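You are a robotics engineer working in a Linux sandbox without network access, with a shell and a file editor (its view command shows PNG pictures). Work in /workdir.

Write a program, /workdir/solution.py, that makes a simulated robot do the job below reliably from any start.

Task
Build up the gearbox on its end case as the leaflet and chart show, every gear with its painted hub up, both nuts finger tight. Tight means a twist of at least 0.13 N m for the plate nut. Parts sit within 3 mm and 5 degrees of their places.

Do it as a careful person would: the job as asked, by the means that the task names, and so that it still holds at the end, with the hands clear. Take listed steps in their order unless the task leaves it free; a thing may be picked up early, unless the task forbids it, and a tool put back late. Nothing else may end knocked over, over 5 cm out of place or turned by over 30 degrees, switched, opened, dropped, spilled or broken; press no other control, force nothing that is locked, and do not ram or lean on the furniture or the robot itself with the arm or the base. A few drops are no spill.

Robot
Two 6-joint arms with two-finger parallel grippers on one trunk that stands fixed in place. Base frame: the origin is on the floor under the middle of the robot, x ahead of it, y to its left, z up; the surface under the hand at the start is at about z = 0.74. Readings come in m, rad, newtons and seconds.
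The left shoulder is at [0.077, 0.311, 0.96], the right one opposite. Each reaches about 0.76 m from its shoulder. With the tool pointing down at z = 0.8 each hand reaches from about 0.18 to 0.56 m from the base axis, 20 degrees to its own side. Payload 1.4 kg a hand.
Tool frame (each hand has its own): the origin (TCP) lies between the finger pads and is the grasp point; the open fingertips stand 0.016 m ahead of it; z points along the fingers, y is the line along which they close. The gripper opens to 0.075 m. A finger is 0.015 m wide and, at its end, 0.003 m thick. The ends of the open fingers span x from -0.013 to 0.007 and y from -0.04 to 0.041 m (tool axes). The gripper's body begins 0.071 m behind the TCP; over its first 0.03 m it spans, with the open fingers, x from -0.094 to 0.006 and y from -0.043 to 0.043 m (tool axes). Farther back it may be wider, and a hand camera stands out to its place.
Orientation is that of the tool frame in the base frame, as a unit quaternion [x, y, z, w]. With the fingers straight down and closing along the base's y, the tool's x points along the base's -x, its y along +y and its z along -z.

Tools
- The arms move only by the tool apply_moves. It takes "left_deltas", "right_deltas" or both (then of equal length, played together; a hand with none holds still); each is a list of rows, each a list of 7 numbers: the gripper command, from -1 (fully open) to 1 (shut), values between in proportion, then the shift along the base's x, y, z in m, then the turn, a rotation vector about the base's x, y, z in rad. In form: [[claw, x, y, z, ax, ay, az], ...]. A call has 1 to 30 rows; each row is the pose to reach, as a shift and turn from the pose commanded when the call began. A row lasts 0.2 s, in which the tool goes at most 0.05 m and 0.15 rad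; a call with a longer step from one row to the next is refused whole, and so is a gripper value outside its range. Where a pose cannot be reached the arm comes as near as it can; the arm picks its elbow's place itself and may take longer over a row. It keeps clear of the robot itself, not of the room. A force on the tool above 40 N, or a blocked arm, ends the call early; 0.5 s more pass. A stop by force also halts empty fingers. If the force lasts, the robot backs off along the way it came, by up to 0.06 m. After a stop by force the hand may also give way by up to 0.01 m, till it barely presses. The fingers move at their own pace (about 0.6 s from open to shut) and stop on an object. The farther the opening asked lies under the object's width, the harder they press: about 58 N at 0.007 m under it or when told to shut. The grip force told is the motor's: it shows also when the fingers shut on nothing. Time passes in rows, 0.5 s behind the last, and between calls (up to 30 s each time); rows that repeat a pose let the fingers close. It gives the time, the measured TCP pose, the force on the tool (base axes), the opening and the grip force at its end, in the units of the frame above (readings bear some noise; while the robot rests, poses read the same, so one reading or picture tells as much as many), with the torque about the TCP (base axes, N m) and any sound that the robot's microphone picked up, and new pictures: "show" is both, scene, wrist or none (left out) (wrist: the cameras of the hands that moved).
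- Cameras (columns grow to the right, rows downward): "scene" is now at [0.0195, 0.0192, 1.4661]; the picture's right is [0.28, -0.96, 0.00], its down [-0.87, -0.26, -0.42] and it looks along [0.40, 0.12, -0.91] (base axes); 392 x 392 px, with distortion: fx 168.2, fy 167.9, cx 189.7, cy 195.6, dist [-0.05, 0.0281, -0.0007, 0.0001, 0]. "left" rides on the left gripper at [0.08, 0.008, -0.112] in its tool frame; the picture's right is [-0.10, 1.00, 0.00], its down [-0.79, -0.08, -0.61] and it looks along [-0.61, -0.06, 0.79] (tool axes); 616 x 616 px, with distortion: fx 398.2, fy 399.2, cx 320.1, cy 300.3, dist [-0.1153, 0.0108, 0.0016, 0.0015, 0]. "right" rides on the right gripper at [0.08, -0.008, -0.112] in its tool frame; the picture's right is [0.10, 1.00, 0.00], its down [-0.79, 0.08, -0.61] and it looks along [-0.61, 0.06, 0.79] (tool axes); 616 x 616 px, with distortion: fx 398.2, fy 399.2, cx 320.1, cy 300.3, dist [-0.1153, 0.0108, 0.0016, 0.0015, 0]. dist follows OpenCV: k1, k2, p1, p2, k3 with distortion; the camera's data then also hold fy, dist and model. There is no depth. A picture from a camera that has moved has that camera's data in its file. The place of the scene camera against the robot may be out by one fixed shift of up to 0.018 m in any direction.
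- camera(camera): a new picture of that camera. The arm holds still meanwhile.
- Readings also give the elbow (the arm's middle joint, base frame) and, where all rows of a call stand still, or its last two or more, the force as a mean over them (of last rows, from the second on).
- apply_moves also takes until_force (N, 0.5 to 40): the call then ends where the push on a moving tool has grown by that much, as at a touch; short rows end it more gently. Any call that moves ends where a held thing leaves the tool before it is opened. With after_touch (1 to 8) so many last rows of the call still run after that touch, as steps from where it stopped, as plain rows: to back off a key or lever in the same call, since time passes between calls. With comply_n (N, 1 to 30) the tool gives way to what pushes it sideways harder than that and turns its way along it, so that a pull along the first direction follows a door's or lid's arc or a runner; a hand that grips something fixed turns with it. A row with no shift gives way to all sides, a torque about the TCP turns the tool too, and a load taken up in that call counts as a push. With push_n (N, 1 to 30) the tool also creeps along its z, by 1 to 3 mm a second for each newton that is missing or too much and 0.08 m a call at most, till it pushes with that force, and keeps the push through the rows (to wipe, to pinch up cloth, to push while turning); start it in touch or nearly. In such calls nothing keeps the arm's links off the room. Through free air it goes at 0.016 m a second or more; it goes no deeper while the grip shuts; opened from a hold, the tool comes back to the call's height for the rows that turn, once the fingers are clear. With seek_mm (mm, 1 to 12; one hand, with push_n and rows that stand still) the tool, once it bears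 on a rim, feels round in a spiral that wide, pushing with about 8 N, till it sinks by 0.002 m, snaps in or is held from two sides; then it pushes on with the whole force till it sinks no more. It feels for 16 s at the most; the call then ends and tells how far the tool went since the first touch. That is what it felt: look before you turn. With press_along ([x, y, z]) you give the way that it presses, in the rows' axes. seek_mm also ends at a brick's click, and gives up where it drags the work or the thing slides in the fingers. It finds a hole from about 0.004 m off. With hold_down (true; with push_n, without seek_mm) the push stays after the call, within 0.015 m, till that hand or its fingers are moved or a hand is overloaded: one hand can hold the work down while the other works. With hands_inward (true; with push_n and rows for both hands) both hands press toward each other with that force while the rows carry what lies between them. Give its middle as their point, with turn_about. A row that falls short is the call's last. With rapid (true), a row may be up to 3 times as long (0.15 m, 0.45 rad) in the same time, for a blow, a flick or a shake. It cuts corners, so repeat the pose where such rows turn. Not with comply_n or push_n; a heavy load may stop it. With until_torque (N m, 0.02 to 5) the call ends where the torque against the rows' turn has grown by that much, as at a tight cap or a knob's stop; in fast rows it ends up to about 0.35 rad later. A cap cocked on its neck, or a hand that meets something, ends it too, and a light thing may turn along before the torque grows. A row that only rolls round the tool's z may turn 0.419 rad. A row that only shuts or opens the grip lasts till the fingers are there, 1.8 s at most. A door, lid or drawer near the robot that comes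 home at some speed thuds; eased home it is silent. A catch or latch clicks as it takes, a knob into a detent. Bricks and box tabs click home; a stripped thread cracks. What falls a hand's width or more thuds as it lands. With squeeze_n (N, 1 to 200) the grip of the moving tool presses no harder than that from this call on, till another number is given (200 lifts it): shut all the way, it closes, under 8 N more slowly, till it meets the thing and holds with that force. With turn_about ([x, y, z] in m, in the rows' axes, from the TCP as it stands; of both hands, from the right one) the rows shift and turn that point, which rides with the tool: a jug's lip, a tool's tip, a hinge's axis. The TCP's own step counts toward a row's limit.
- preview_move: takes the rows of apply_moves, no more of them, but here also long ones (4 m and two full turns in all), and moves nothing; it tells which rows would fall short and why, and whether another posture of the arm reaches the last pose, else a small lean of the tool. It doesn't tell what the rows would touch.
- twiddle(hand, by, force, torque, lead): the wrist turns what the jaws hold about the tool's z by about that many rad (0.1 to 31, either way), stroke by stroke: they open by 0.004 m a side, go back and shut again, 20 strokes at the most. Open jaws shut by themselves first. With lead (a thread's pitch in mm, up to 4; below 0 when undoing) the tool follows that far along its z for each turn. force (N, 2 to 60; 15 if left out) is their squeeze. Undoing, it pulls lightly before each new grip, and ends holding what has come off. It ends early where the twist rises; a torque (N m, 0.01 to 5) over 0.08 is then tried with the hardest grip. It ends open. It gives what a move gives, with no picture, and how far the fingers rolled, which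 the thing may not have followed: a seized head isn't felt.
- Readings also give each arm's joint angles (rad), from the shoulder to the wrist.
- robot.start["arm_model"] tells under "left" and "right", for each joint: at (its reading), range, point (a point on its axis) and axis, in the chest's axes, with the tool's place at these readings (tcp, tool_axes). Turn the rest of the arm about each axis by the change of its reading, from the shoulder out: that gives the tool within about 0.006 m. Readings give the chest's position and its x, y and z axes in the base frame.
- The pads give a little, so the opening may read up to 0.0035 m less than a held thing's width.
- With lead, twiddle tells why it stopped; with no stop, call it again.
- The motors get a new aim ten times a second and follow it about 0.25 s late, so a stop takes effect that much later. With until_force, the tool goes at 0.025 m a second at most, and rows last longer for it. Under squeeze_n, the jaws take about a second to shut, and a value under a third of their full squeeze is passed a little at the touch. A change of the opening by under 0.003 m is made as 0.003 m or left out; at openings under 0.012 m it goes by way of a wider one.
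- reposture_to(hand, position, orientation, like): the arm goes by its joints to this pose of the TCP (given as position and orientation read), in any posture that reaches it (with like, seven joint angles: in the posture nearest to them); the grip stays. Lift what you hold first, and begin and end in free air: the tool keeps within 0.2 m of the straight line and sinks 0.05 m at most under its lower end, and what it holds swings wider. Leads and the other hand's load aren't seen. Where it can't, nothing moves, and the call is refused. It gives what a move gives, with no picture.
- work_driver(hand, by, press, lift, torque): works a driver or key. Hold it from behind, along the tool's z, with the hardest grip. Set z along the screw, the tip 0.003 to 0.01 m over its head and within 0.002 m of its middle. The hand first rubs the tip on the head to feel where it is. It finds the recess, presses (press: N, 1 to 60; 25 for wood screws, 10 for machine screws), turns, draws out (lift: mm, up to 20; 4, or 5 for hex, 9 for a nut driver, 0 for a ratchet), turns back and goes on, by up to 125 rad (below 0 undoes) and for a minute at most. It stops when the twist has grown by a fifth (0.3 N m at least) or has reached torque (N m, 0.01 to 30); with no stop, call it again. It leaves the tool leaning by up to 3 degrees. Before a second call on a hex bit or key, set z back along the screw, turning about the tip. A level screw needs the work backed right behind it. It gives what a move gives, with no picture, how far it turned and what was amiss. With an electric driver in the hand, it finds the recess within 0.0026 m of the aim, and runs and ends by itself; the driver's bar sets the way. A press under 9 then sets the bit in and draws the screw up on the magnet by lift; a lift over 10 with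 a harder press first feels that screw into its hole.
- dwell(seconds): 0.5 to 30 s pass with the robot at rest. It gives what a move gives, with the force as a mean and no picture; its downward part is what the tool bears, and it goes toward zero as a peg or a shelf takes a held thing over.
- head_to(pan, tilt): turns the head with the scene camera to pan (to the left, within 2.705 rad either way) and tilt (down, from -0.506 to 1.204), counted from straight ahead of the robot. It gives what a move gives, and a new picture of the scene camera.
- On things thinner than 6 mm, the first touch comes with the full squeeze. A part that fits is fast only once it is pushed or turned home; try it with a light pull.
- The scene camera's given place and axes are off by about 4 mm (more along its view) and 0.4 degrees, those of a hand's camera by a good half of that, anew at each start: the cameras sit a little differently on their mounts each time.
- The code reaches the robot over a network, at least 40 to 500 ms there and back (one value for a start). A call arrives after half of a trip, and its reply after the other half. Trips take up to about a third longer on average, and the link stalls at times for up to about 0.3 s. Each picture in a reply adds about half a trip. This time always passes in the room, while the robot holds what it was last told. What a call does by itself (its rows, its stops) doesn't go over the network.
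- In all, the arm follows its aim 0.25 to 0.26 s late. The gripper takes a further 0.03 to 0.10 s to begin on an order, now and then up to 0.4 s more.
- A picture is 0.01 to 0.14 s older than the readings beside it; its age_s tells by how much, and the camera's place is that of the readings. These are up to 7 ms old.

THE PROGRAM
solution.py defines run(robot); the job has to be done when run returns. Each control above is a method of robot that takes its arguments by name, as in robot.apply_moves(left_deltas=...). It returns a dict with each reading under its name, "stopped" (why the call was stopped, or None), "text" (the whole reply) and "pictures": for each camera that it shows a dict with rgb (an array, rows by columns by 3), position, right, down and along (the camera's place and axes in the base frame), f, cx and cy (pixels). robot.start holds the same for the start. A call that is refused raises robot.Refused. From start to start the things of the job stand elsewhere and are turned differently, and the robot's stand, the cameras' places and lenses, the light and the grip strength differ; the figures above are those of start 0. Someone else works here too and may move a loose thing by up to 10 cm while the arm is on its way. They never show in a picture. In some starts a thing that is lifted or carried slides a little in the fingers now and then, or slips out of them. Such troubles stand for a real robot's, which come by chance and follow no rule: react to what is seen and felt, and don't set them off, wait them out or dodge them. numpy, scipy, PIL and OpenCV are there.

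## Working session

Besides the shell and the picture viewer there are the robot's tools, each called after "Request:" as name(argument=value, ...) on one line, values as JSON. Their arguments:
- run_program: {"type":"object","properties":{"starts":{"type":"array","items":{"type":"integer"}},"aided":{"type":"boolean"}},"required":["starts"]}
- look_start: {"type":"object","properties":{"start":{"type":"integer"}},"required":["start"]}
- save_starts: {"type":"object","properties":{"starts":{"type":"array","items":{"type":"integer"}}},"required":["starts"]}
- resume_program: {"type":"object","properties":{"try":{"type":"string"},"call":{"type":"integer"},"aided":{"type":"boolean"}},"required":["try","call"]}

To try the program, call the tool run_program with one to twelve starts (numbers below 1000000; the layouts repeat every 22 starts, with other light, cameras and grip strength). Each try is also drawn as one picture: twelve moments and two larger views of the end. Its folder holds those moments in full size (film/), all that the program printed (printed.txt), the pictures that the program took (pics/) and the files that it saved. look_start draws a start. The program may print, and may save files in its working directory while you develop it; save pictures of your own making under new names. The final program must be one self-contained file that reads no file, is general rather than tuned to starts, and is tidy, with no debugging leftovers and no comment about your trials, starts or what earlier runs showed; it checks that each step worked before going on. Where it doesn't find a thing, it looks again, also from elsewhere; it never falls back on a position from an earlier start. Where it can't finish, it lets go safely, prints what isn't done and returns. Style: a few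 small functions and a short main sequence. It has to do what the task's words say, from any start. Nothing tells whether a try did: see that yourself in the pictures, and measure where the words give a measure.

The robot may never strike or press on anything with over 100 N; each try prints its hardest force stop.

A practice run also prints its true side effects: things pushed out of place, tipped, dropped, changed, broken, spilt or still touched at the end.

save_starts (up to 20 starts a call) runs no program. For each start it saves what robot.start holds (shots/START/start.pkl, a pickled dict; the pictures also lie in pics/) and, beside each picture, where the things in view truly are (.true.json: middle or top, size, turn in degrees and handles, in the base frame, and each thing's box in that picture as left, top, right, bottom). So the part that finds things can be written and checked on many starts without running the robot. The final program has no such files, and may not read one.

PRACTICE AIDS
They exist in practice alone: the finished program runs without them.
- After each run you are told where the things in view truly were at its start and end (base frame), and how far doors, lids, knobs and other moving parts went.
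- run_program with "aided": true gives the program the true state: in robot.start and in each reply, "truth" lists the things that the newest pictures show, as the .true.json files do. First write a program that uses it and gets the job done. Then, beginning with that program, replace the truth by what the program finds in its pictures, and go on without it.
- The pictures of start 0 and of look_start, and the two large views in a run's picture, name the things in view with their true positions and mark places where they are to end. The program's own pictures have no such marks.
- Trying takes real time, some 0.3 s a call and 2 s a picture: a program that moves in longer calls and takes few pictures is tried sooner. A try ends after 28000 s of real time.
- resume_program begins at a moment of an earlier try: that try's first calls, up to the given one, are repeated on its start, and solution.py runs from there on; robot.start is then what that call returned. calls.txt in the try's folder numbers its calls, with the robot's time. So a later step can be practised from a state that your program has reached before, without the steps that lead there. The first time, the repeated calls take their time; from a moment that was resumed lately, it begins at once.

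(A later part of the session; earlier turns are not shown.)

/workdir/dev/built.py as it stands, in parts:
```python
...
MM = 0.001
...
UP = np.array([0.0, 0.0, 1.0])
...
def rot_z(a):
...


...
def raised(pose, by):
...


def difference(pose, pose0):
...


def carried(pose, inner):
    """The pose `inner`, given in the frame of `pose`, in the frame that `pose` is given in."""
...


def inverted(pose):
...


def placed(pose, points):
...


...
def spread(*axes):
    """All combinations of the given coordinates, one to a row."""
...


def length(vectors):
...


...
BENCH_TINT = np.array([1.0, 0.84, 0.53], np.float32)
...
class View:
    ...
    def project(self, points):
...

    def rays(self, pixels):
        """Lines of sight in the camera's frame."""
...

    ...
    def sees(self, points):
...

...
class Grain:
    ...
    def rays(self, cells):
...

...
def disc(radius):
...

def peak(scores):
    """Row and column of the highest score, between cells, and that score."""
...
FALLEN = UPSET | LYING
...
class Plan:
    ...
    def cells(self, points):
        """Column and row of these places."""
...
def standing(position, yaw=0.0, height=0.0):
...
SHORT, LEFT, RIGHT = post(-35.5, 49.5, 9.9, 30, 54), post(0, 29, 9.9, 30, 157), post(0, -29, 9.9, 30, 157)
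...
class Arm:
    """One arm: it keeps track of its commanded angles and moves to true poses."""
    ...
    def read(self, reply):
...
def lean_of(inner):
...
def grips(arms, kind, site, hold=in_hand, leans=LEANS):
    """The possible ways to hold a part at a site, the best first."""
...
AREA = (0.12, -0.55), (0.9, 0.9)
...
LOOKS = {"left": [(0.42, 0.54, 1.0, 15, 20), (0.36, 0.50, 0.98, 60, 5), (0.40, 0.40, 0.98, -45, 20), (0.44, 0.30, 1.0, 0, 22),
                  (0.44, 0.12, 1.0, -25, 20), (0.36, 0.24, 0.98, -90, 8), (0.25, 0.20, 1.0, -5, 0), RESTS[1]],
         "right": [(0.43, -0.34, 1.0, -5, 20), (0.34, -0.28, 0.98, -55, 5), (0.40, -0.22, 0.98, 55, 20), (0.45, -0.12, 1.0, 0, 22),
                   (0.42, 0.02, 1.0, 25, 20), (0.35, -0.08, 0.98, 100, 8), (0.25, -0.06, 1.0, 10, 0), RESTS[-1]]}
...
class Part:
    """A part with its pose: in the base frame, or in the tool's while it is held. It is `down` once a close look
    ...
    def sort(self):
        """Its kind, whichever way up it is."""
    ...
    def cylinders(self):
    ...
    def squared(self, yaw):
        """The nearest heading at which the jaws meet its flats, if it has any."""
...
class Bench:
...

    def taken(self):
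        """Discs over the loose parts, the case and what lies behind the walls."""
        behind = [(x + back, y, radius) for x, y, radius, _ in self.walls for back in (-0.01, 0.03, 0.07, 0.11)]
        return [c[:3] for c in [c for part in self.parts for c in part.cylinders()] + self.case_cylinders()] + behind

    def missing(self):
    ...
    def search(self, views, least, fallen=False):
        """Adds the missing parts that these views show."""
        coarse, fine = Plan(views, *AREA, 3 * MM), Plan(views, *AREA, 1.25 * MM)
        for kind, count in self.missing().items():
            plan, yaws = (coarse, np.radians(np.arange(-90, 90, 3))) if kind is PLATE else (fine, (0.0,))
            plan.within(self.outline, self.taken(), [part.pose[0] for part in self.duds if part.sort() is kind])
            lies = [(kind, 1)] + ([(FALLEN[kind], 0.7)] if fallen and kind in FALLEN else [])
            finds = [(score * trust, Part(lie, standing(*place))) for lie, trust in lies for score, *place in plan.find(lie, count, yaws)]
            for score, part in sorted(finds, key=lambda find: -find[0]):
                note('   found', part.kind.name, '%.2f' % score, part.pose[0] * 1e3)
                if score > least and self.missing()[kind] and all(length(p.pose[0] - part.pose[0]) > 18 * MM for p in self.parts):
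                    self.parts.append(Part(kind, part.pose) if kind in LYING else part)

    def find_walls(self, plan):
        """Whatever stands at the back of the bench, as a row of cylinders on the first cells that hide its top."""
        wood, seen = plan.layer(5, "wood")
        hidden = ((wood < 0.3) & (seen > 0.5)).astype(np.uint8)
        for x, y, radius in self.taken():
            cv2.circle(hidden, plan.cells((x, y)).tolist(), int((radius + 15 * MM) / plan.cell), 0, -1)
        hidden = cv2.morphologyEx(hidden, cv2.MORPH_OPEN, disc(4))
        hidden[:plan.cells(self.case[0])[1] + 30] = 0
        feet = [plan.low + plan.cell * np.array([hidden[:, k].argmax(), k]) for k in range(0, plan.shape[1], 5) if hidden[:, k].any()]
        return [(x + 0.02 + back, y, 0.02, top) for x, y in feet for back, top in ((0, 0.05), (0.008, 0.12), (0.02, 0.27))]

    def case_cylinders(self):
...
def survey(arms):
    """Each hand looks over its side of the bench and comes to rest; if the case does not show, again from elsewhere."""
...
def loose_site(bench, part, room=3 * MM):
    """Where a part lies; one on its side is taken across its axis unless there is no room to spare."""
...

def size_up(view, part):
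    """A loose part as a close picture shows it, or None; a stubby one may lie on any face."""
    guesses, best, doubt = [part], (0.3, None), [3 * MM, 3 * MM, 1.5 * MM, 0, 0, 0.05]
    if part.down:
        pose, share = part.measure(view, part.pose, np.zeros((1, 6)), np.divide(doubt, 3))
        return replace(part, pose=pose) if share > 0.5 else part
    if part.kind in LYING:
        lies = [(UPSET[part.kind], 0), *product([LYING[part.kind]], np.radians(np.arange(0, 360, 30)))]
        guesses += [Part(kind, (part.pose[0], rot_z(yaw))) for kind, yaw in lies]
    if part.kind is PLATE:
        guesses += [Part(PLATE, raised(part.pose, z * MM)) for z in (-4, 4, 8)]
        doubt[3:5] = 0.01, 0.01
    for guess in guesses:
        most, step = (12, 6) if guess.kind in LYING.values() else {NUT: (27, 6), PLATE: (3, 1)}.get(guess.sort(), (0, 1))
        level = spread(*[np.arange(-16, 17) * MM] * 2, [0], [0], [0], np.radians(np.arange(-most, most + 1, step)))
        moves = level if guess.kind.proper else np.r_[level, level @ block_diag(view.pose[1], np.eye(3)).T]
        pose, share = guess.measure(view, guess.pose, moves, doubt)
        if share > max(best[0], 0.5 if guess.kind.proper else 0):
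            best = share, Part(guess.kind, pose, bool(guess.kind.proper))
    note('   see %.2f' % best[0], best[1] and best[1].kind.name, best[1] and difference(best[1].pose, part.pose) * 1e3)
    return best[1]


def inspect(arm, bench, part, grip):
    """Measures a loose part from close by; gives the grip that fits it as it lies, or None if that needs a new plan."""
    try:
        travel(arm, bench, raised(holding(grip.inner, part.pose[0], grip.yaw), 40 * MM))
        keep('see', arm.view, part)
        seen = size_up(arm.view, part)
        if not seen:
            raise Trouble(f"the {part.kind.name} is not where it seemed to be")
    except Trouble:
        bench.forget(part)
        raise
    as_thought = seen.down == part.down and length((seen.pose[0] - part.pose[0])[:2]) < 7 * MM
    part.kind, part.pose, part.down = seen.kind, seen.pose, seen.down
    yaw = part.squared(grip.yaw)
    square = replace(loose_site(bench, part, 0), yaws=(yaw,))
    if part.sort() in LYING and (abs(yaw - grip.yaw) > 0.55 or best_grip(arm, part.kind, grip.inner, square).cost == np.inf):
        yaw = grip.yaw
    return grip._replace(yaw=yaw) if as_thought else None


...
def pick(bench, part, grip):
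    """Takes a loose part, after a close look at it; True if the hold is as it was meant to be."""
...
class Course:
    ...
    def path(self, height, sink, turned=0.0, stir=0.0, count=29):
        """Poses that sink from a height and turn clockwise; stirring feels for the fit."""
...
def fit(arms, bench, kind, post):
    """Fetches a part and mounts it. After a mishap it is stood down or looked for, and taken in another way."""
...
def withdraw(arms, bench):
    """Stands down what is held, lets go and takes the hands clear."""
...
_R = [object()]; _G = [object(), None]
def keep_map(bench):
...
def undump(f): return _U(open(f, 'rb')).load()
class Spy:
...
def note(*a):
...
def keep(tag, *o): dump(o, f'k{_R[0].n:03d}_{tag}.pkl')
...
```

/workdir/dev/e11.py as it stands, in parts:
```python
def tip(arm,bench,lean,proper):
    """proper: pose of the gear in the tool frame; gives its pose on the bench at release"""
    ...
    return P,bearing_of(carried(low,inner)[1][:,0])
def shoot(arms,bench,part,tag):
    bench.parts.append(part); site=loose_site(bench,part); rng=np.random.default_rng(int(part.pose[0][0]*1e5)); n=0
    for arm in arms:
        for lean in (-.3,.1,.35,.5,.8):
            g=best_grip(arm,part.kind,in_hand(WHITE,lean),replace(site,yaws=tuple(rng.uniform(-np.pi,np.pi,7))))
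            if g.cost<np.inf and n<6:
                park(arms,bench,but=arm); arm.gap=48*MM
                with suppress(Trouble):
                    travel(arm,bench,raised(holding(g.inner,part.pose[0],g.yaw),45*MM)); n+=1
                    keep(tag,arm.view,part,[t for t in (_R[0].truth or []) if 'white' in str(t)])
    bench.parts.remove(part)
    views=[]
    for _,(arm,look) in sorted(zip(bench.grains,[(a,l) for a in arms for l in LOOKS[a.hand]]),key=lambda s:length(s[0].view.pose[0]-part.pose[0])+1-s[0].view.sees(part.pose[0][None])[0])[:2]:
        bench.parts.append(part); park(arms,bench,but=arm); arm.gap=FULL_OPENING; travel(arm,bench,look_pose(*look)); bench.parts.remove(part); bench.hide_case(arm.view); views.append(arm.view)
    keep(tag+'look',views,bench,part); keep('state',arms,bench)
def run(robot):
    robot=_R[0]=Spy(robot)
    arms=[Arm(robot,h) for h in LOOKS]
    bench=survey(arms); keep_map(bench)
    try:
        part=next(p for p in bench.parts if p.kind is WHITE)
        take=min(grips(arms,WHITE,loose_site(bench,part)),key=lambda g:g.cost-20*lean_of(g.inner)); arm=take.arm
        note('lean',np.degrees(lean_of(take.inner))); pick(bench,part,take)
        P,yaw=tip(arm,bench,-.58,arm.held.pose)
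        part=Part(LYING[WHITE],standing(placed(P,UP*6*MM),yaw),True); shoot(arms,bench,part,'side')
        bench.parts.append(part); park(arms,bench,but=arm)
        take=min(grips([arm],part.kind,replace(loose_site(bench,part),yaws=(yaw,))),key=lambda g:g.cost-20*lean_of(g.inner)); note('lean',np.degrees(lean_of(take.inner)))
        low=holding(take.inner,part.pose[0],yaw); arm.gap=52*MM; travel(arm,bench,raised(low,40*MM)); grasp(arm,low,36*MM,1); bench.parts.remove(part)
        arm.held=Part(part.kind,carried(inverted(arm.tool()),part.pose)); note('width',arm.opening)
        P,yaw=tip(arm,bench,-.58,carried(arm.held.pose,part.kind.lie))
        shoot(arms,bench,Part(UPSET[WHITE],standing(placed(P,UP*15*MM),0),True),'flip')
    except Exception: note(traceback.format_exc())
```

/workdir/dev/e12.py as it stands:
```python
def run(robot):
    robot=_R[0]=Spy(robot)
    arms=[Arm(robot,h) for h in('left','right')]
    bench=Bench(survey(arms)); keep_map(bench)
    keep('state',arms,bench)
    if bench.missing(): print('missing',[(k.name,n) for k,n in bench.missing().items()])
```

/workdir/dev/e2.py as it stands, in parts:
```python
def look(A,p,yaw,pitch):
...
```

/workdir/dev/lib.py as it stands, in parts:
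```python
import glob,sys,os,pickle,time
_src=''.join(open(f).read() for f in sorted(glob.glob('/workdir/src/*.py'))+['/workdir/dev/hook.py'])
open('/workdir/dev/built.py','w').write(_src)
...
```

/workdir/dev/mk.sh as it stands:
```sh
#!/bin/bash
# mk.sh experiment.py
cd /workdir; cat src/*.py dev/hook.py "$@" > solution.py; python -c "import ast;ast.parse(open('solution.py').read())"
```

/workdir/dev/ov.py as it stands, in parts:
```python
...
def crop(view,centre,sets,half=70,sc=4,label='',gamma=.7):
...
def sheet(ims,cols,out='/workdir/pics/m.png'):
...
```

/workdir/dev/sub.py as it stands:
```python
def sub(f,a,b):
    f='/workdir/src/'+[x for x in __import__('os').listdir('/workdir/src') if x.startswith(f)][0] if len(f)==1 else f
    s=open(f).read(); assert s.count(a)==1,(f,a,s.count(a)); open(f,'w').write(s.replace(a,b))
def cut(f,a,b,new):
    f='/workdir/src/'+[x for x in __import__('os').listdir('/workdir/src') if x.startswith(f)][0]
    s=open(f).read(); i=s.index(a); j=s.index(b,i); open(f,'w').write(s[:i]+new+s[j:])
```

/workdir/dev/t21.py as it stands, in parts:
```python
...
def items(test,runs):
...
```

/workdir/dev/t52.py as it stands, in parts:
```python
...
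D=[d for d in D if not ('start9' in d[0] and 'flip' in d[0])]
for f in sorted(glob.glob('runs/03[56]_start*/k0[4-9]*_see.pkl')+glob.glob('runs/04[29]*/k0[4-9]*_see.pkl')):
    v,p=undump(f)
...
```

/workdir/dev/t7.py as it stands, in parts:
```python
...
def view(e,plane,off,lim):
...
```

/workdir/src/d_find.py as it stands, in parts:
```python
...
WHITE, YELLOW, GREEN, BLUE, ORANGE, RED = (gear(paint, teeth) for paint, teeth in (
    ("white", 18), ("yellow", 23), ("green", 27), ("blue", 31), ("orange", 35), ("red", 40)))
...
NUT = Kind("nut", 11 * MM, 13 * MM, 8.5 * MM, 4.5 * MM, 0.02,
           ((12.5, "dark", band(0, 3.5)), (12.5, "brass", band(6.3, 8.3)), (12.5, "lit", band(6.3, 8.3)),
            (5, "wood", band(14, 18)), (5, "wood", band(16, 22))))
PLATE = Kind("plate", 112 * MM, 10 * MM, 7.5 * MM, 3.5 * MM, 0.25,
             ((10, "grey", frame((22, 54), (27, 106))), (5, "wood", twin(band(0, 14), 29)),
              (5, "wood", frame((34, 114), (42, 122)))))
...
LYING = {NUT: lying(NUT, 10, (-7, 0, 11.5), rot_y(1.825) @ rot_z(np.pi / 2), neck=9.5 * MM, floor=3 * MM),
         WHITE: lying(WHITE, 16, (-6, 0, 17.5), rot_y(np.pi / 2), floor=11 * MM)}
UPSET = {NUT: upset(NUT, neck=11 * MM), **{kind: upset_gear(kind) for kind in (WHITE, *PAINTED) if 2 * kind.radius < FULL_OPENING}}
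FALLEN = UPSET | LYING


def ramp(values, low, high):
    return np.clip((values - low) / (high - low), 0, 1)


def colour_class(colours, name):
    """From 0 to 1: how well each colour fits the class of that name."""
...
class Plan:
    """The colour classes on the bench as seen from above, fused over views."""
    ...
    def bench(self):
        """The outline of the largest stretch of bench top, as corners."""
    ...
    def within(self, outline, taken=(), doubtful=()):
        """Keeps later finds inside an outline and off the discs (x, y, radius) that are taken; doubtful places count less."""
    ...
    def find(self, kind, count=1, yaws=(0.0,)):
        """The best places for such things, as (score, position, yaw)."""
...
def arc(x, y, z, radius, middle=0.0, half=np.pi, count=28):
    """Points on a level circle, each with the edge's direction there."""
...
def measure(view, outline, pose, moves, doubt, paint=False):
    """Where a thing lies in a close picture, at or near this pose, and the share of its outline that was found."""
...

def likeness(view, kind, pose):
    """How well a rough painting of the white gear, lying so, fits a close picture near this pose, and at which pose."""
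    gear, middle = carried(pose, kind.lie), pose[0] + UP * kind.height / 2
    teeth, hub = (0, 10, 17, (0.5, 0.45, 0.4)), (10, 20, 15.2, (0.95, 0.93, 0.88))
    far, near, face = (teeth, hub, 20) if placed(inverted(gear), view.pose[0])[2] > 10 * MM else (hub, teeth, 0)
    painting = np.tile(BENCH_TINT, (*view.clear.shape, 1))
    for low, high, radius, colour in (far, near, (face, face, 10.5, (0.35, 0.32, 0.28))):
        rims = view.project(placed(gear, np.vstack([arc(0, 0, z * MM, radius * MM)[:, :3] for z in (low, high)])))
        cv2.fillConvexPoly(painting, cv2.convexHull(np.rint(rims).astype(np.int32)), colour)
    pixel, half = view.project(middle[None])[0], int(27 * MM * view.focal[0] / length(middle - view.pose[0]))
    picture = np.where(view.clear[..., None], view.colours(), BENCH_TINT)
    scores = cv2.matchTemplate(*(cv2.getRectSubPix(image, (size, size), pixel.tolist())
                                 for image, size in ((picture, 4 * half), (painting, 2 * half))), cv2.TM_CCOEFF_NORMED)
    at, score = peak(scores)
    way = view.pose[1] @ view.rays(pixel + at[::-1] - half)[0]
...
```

```bash
cd /workdir/dev && python - <<'E'
from sub import *
s=open('/workdir/src/d_find.py').read(); s=s[:s.index('def likeness')]+'''def sketch(view, gear):
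    """The white gear at a pose, roughly painted as the view would show it: how grey, how white and how blue."""
    teeth, hub = (0, 10, 17, (1, 0.2, 0.4)), (10, 20, 15.2, (1, 1, 0.9))
    far, near, face = (teeth, hub, 20) if placed(inverted(gear), view.pose[0])[2] > 10 * MM else (hub, teeth, 0)
    image = np.tile(np.float32([0, 0, 0.5]), (*view.clear.shape, 1))
    for low, high, radius, shade in (far, near, (face, face, 10.5, (1, 0, 0.3))):
        rims = view.project(placed(gear, np.vstack([arc(0, 0, z * MM, radius * MM)[:, :3] for z in (low, high)])))
        cv2.fillConvexPoly(image, cv2.convexHull(np.rint(rims).astype(np.int32)), shade)
    return image


def white_gear_lies(view, position):
    """For each way in which the white gear may lie near a place: how well that fits a close picture, its kind and pose."""
    colours = np.where(view.clear[..., None], view.colours(), BENCH_TINT)
    grey = cv2.morphologyEx(colour_class(colours, "grey"), cv2.MORPH_CLOSE, disc(6))
    picture = np.float32(np.dstack([grey, colour_class(colours, "white"), colours[..., 2]]))
    for kind, yaw in [(WHITE, 0), *tumbles(WHITE, 10)]:
        middle = position + UP * kind.height / 2
        pixel, half = view.project(middle[None])[0], int(25 * MM * view.focal[0] / length(middle - view.pose[0]))
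        images = (picture, 4 * half), (sketch(view, carried((position, rot_z(yaw)), kind.lie)), 2 * half)
        at, score = peak(cv2.matchTemplate(*(cv2.getRectSubPix(image, (size, size), pixel.tolist()) for image, size in images),
                                           cv2.TM_CCOEFF_NORMED))
        way = view.pose[1] @ view.rays(pixel + at[::-1] - half)[0]
        yield score, kind, (position - middle + view.pose[0] + way * (middle - view.pose[0])[2] / way[2], rot_z(yaw))
'''
open('/workdir/src/d_find.py','w').write(s)
sub('d','''FALLEN = UPSET | LYING

''','''FALLEN = UPSET | LYING


def tumbles(kind, step):
    """The ways in which a stubby part may have fallen, as kinds and headings that many degrees apart."""
    return [(UPSET[kind], 0), *product([LYING[kind]], np.radians(np.arange(0, 360, step)))]

''')
cut('h','def size_up','def inspect','''def guesses(part):
    """Where to begin looking for a part's outline: a nut may lie on any face, and the long plate's height matters."""
    if part.kind is NUT:
        return [part] + [Part(kind, (part.pose[0], rot_z(yaw))) for kind, yaw in tumbles(NUT, 30)]
    return [Part(part.kind, raised(part.pose, z * MM)) for z in ((0, -4, 4, 8) if part.kind is PLATE else (0,))]


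def size_up(view, part):
    """A loose part as a close picture shows it, or None."""
    best, doubt = (0.3, None), [3 * MM, 3 * MM, 1.5 * MM] + [0.01 * (part.kind is PLATE)] * 2 + [0.05]
    if part.sort() is WHITE:
        score, kind, pose = max(white_gear_lies(view, part.pose[0]), key=lambda lie: lie[0])
        note('   lie %.2f' % score, kind.name, difference(pose, part.pose) * 1e3)
        if kind.proper:
            return Part(kind, pose, True) if score > 0.6 else None
        part = Part(kind, pose)
    if part.down:
        pose, share = part.measure(view, part.pose, np.zeros((1, 6)), np.divide(doubt, 3))
        return replace(part, pose=pose) if share > 0.5 else part
    for guess in guesses(part):
        most, step = (12, 6) if guess.kind is LYING[NUT] else {NUT: (27, 6), PLATE: (3, 1)}.get(guess.sort(), (0, 1))
        level = spread(*[np.arange(-16, 17) * MM] * 2, [0], [0], [0], np.radians(np.arange(-most, most + 1, step)))
        moves = level if guess.kind.proper else np.r_[level, level @ block_diag(view.pose[1], np.eye(3)).T]
        pose, share = guess.measure(view, guess.pose, moves, doubt)
        if share > max(best[0], 0.5 if guess.kind.proper else 0):
            best = share, Part(guess.kind, pose, bool(guess.kind.proper))
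    note('   see %.2f' % best[0], best[1] and best[1].kind.name, best[1] and difference(best[1].pose, part.pose) * 1e3)
    return best[1]


''')
E
cd /workdir; cat > dev/t53.py <<'E'
import sys; sys.path.insert(0,'/workdir/dev')
from lib import *
import glob,built
O={}
for f in sorted(glob.glob('runs/03[56]_start*/k0[4-9]*_see.pkl')+glob.glob('runs/04[29]*/k0[4-9]*_see.pkl')+glob.glob('runs/049_start5[457]/k[1-3]*_see.pkl')):
    v,p=undump(f); L=list(white_gear_lies(v,p.pose[0])); b=max(L[1:],key=lambda l:l[0])
    if p.kind is WHITE:
        P,s=p.measure(v,L[0][2],spread(*[np.arange(-16, 17) * MM] * 2, [0], [0], [0],[0]),[3*MM,3*MM,1.5*MM,0,0,.05])
        if L[0][0]-b[0]<.1 or s<.8: print(f[5:-8],'%.2f %.2f edge %.2f'%(L[0][0],b[0],s),(P[0]-p.pose[0])*1e3)
    else: O.setdefault(p.kind.name,[]).append(b[0])
for k,o in O.items(): print(k,np.percentile(o,[0,50,100]))
print('looks')
for f in sorted(glob.glob('runs/050*/k*look.pkl'))+['runs/049_start60/k056_look.pkl','runs/049_start60/k059_look.pkl']:
    views,bench,*p=undump(f); c=p[0].pose[0][:2] if p else np.array([.583,.466])
    plan=Plan(views,*AREA,1.25*MM).within(bench.outline,bench.taken())
    print(f[9:-8],' | '.join(' '.join('%.2f@%.0f'%(s,length(q-c)*1e3) for s,q,y in plan.find(K,2)) for K in (WHITE,LYING[WHITE],UPSET[WHITE])))
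E
python dev/t53.py
```

```text
036_start29/k077 0.35 0.45 edge 0.24 [65.46 19.59 -0.35]
036_start29/k087 0.70 0.66 edge 0.34 [ 3.18 -3.1  -0.34]
036_start41/k050 0.86 0.73 edge 0.72 [-1.36  0.14  0.56]
042_start23/k047 0.90 0.73 edge 0.79 [-1.36 -0.19  0.95]
049_start54/k049 0.31 0.40 edge 0.22 [56.42 11.38 -0.29]
049_start54/k052 0.69 0.52 edge 0.76 [-1.26 -0.15  1.04]
049_start57/k057 0.67 0.65 edge 0.90 [26.67 23.09  0.17]
049_start66/k047 0.10 0.25 edge 0.00 [-27.46 -20.99   0.  ]
049_start67/k048 0.88 0.70 edge 0.78 [-1.08 -0.2   0.55]
brass hub [0.46 0.56 0.69]
sleeve [0.1  0.52 0.56]
orange gear [0.12 0.45 0.48]
red gear [0.44 0.47 0.49]
yellow gear [0.34 0.38 0.42]
blue gear [0.4  0.49 0.51]
green gear [0.36 0.39 0.5 ]
bearing [0.49 0.57 0.62]
plate [0.48 0.5  0.52]
nut [0.2 0.2 0.2]
looks
start0/k036_side 0.12@11 0.09@289 | 0.61@19 0.50@657 | 0.49@325 0.39@208
start0/k053_flip 0.13@8 0.09@286 | 0.58@9 0.50@566 | 0.51@326 0.39@203
start12/k037_side 0.13@6 0.09@363 | 0.70@13 0.41@187 | 0.22@346 0.17@6
start12/k053_flip 0.29@4 0.08@375 | 0.48@12 0.42@195 | 0.95@3 0.23@348
start15/k034_side 0.10@271 0.08@199 | 0.58@465 0.54@635 | 0.49@298 0.36@200
start15/k056_flip 0.11@21 0.10@269 | 0.57@473 0.51@635 | 0.52@301 0.37@194
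start3/k036_side 0.11@17 0.07@389 | 0.72@21 0.49@296 | 0.36@388 0.20@363
start3/k052_flip 0.15@4 0.07@393 | 0.45@310 0.44@11 | 0.91@3 0.36@392
start6/k037_side 0.09@257 0.09@27 | 0.85@30 0.42@254 | 0.32@256 0.18@182
start9/k040_side 0.10@226 0.09@144 | 0.84@11 0.51@130 | 0.10@224 0.10@145
start9/k071_flip 0.11@89 0.10@236 | 0.51@136 0.48@238 | 0.90@87 0.14@164
start60/k056_ 0.12@375 0.11@8 | 0.65@11 0.48@17 | 0.43@406 0.41@429
start60/k059_ 0.10@360 0.10@8 | 0.61@7 0.47@252 | 0.43@406 0.41@429
```

```bash
cd /workdir; cat > dev/t54.py <<'E'
import sys; sys.path.insert(0,'/workdir/dev')
from lib import *
from ov import *
import glob,built
ims=[]
for f in sorted(glob.glob('runs/050*/k*sidelook.pkl'))+['runs/049_start60/k059_look.pkl']:
    views,bench,*p=undump(f)
    plan=Plan(views,*AREA,1.25*MM).within(bench.outline,bench.taken())
    for K,n in ((LYING[WHITE],5),(UPSET[WHITE],3)):
        for s,q,y in plan.find(K,n):
            c=np.r_[q,.756]; v=min(views,key=lambda v:length(v.pose[0]-c)+1-v.sees(c[None])[0])
            im=crop(v,c,[(c[None],(255,0,255))],half=45,sc=2,label='%s %.2f %d %d'%(K.name[0],s,*(q*1e3)))
            ims.append(im)
sheet(ims,8)
E
python dev/t54.py
```

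```text
(no output)
```

View /workdir/pics/m.png

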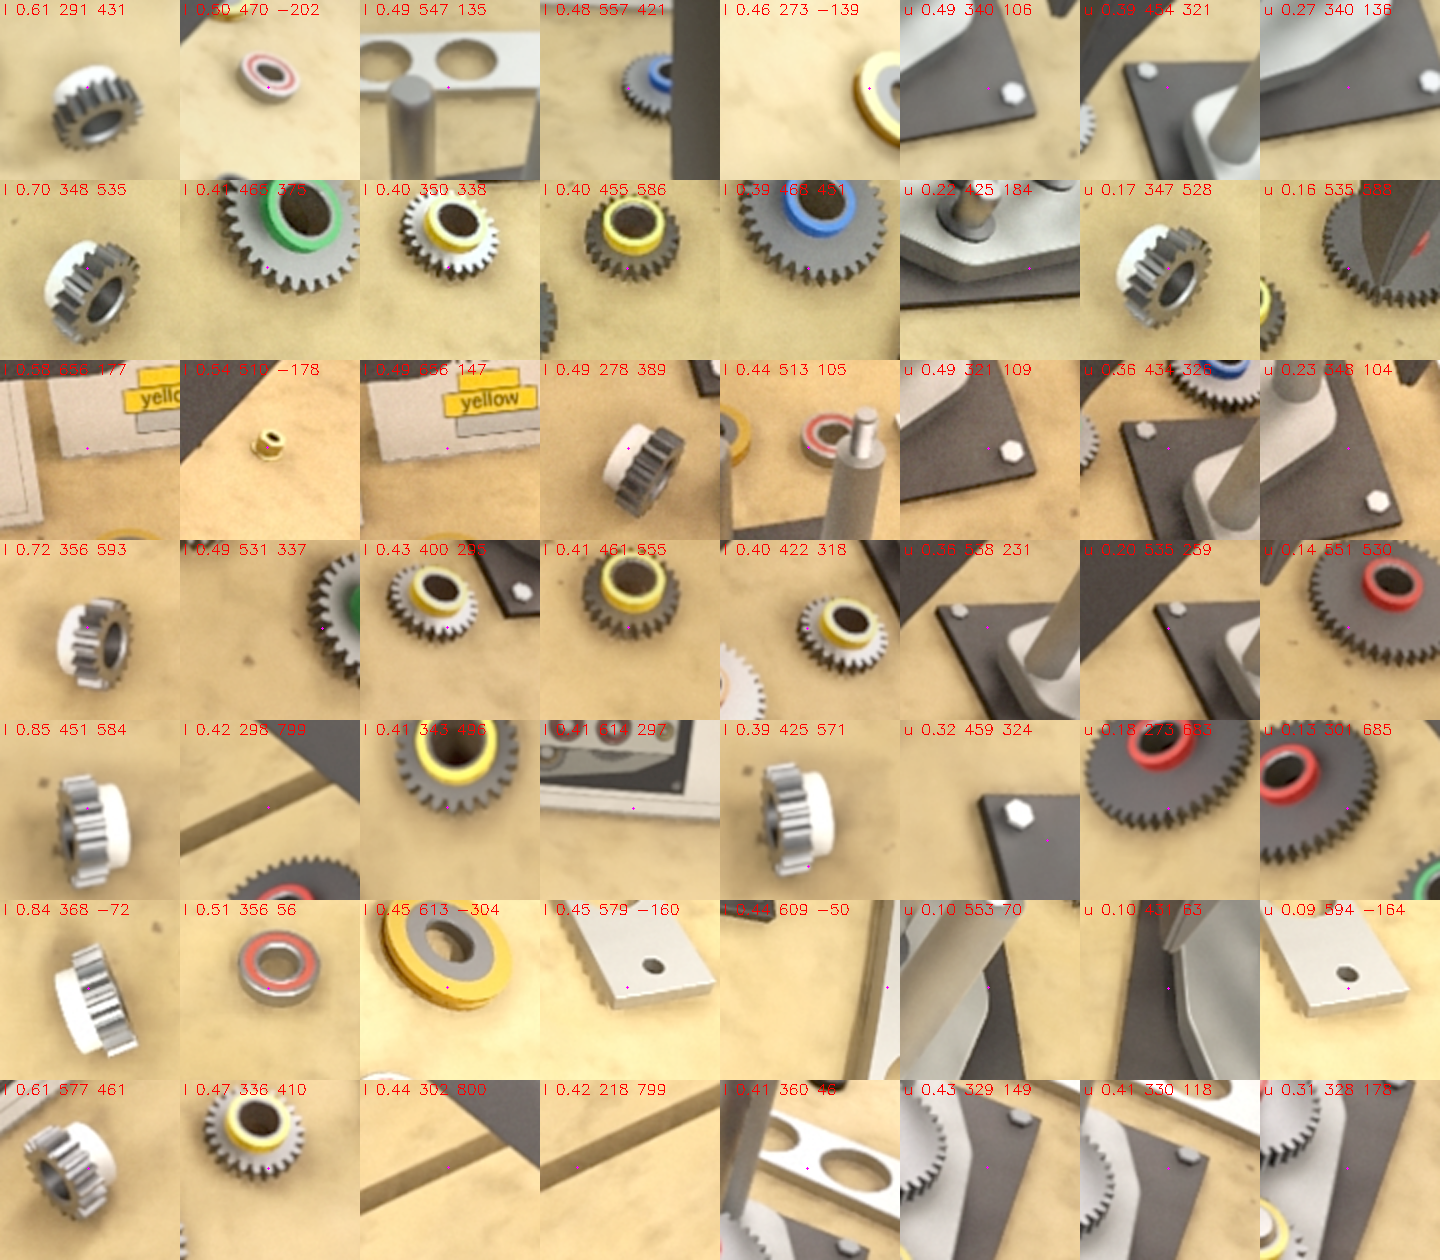

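```bash
cd /workdir/dev && python - <<'E'
from sub import *
sub('d','FALLEN = UPSET | LYING\n','')
sub('g','''            plan.within(self.outline, self.taken(), [part.pose[0] for part in self.duds if part.sort() is kind])
            lies = [(kind, 1)] + ([(FALLEN[kind], 0.7)] if fallen and kind in FALLEN else [])
''','''            taken = self.taken(min(0.6 * kind.radius, 12 * MM))
            plan.within(self.outline, taken, [part.pose[0] for part in self.duds if part.sort() is kind])
            lies = [(kind, 1)] + [(ways[kind], 0.7) for ways in (UPSET, LYING) if fallen and kind in ways]
''')
sub('g','''    def taken(self):
        """Discs over the loose parts, the case and what lies behind the walls."""
''','''    def taken(self, margin):
        """Discs (x, y, radius) over the loose parts, the case and what lies behind the walls."""
''')
sub('g','''        return [c[:3] for c in [c for part in self.parts for c in part.cylinders()] + self.case_cylinders()] + behind
''','''        cylinders = [c for part in self.parts for c in part.cylinders()] + self.case_cylinders() + behind
        return [(x, y, radius + margin) for x, y, radius, *_ in cylinders]
''')
sub('g','''        for x, y, radius in self.taken():
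            cv2.circle(hidden, plan.cells((x, y)).tolist(), int((radius + 15 * MM) / plan.cell), 0, -1)
''','''        for x, y, radius in self.taken(15 * MM):
            cv2.circle(hidden, plan.cells((x, y)).tolist(), int(radius / plan.cell), 0, -1)
''')
E
cd /workdir; cat > dev/t55.py <<'E'
import sys; sys.path.insert(0,'/workdir/dev')
from lib import *
import glob,built
for f in sorted(glob.glob('runs/050*/k*look.pkl'))+['runs/049_start60/k056_look.pkl','runs/049_start60/k059_look.pkl']:
    views,bench,*p=undump(f); c=p[0].pose[0][:2] if p else np.array([.583,.466])
    plan=Plan(views,*AREA,1.25*MM).within(bench.outline,bench.taken(11.4*MM))
    print(f[9:-8],' | '.join(' '.join('%.2f@%.0f'%(s,length(q-c)*1e3) for s,q,y in plan.find(K,2)) for K in (WHITE,LYING[WHITE],UPSET[WHITE])))
E
python dev/t55.py; grep -n "FALLEN\|LYING_NUT\|UPSET_NUT" src/*.py dev/hook.py; ls runs/050_start{0,3,6,9,12,15}/*state.pkl
```

```text
start0/k036_side 0.12@11 0.01@121 | 0.61@19 0.41@644 | 0.23@11 0.05@323
start0/k053_flip 0.13@8 0.01@115 | 0.58@9 0.42@644 | 0.24@9 0.04@374
start12/k037_side 0.13@6 0.02@228 | 0.70@13 0.35@279 | 0.17@6 0.09@346
start12/k053_flip 0.29@4 0.02@231 | 0.48@12 0.36@309 | 0.95@3 0.09@353
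start15/k034_side 0.08@26 0.03@260 | 0.52@631 0.49@32 | 0.11@27 0.09@311
start15/k056_flip 0.11@21 0.03@254 | 0.50@632 0.47@19 | 0.14@23 0.09@301
start3/k036_side 0.11@17 0.02@321 | 0.72@21 0.37@179 | 0.13@15 0.11@354
start3/k052_flip 0.15@4 0.03@300 | 0.44@11 0.37@178 | 0.91@3 0.12@357
start6/k037_side 0.09@27 0.02@175 | 0.85@30 0.42@254 | 0.10@26 0.07@163
start9/k040_side 0.06@6 0.01@234 | 0.84@11 0.30@329 | 0.07@7 0.06@318
start9/k071_flip 0.11@89 0.01@214 | 0.47@76 0.33@103 | 0.90@87 0.07@328
start60/k056_ 0.11@8 0.03@152 | 0.65@11 0.48@17 | 0.14@12 0.04@496
start60/k059_ 0.10@8 0.02@152 | 0.61@7 0.44@437 | 0.13@12 0.04@496
runs/050_start0/k036_state.pkl
runs/050_start0/k053_state.pkl
runs/050_start12/k037_state.pkl
runs/050_start12/k053_state.pkl
runs/050_start15/k034_state.pkl
runs/050_start15/k056_state.pkl
runs/050_start3/k036_state.pkl
runs/050_start3/k052_state.pkl
runs/050_start6/k037_state.pkl
runs/050_start9/k040_state.pkl
runs/050_start9/k071_state.pkl
```

```bash
cd /workdir && python - <<'E'
s=open('dev/e11.py').read()
s=s[:s.index('def shoot')]+'''def run(robot):
    robot=_R[0]=Spy(robot)
    arms=[Arm(robot,h) for h in LOOKS]
    bench=survey(arms); keep_map(bench); seed=int(bench.case[0][0]*1e5)
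    try:
        part=next(p for p in bench.parts if p.kind is WHITE)
        take=min(grips(arms,WHITE,loose_site(bench,part)),key=lambda g:g.cost-20*lean_of(g.inner)); arm=take.arm
        while not arm.held: pick(bench,part,take)
        P,yaw=tip(arm,bench,-.58,arm.held.pose)
        if seed%3:
            part=Part(LYING[WHITE],standing(placed(P,UP*6*MM),yaw),True); bench.parts.append(part)
            with suppress(Trouble,ValueError):
                while not arm.held:
                    take=min(grips([arm],part.kind,replace(loose_site(bench,part),yaws=(part.squared(yaw),))),key=lambda g:g.cost-20*lean_of(g.inner))
                    pick(bench,part,take)
                tip(arm,bench,-.58,carried(arm.held.pose,part.kind.lie)); note('FLIP',np.degrees(lean_of(take.inner)))
        note('READY',robot.n); keep('state',arms,bench)
        fit(arms,bench,WHITE,LEFT); note('DONE',robot.n)
        withdraw(arms,bench)
    except Exception: note(traceback.format_exc())
'''
open('dev/e12.py','w').write(s)
E
dev/mk.sh dev/e12.py
```

```text
(no output)
```

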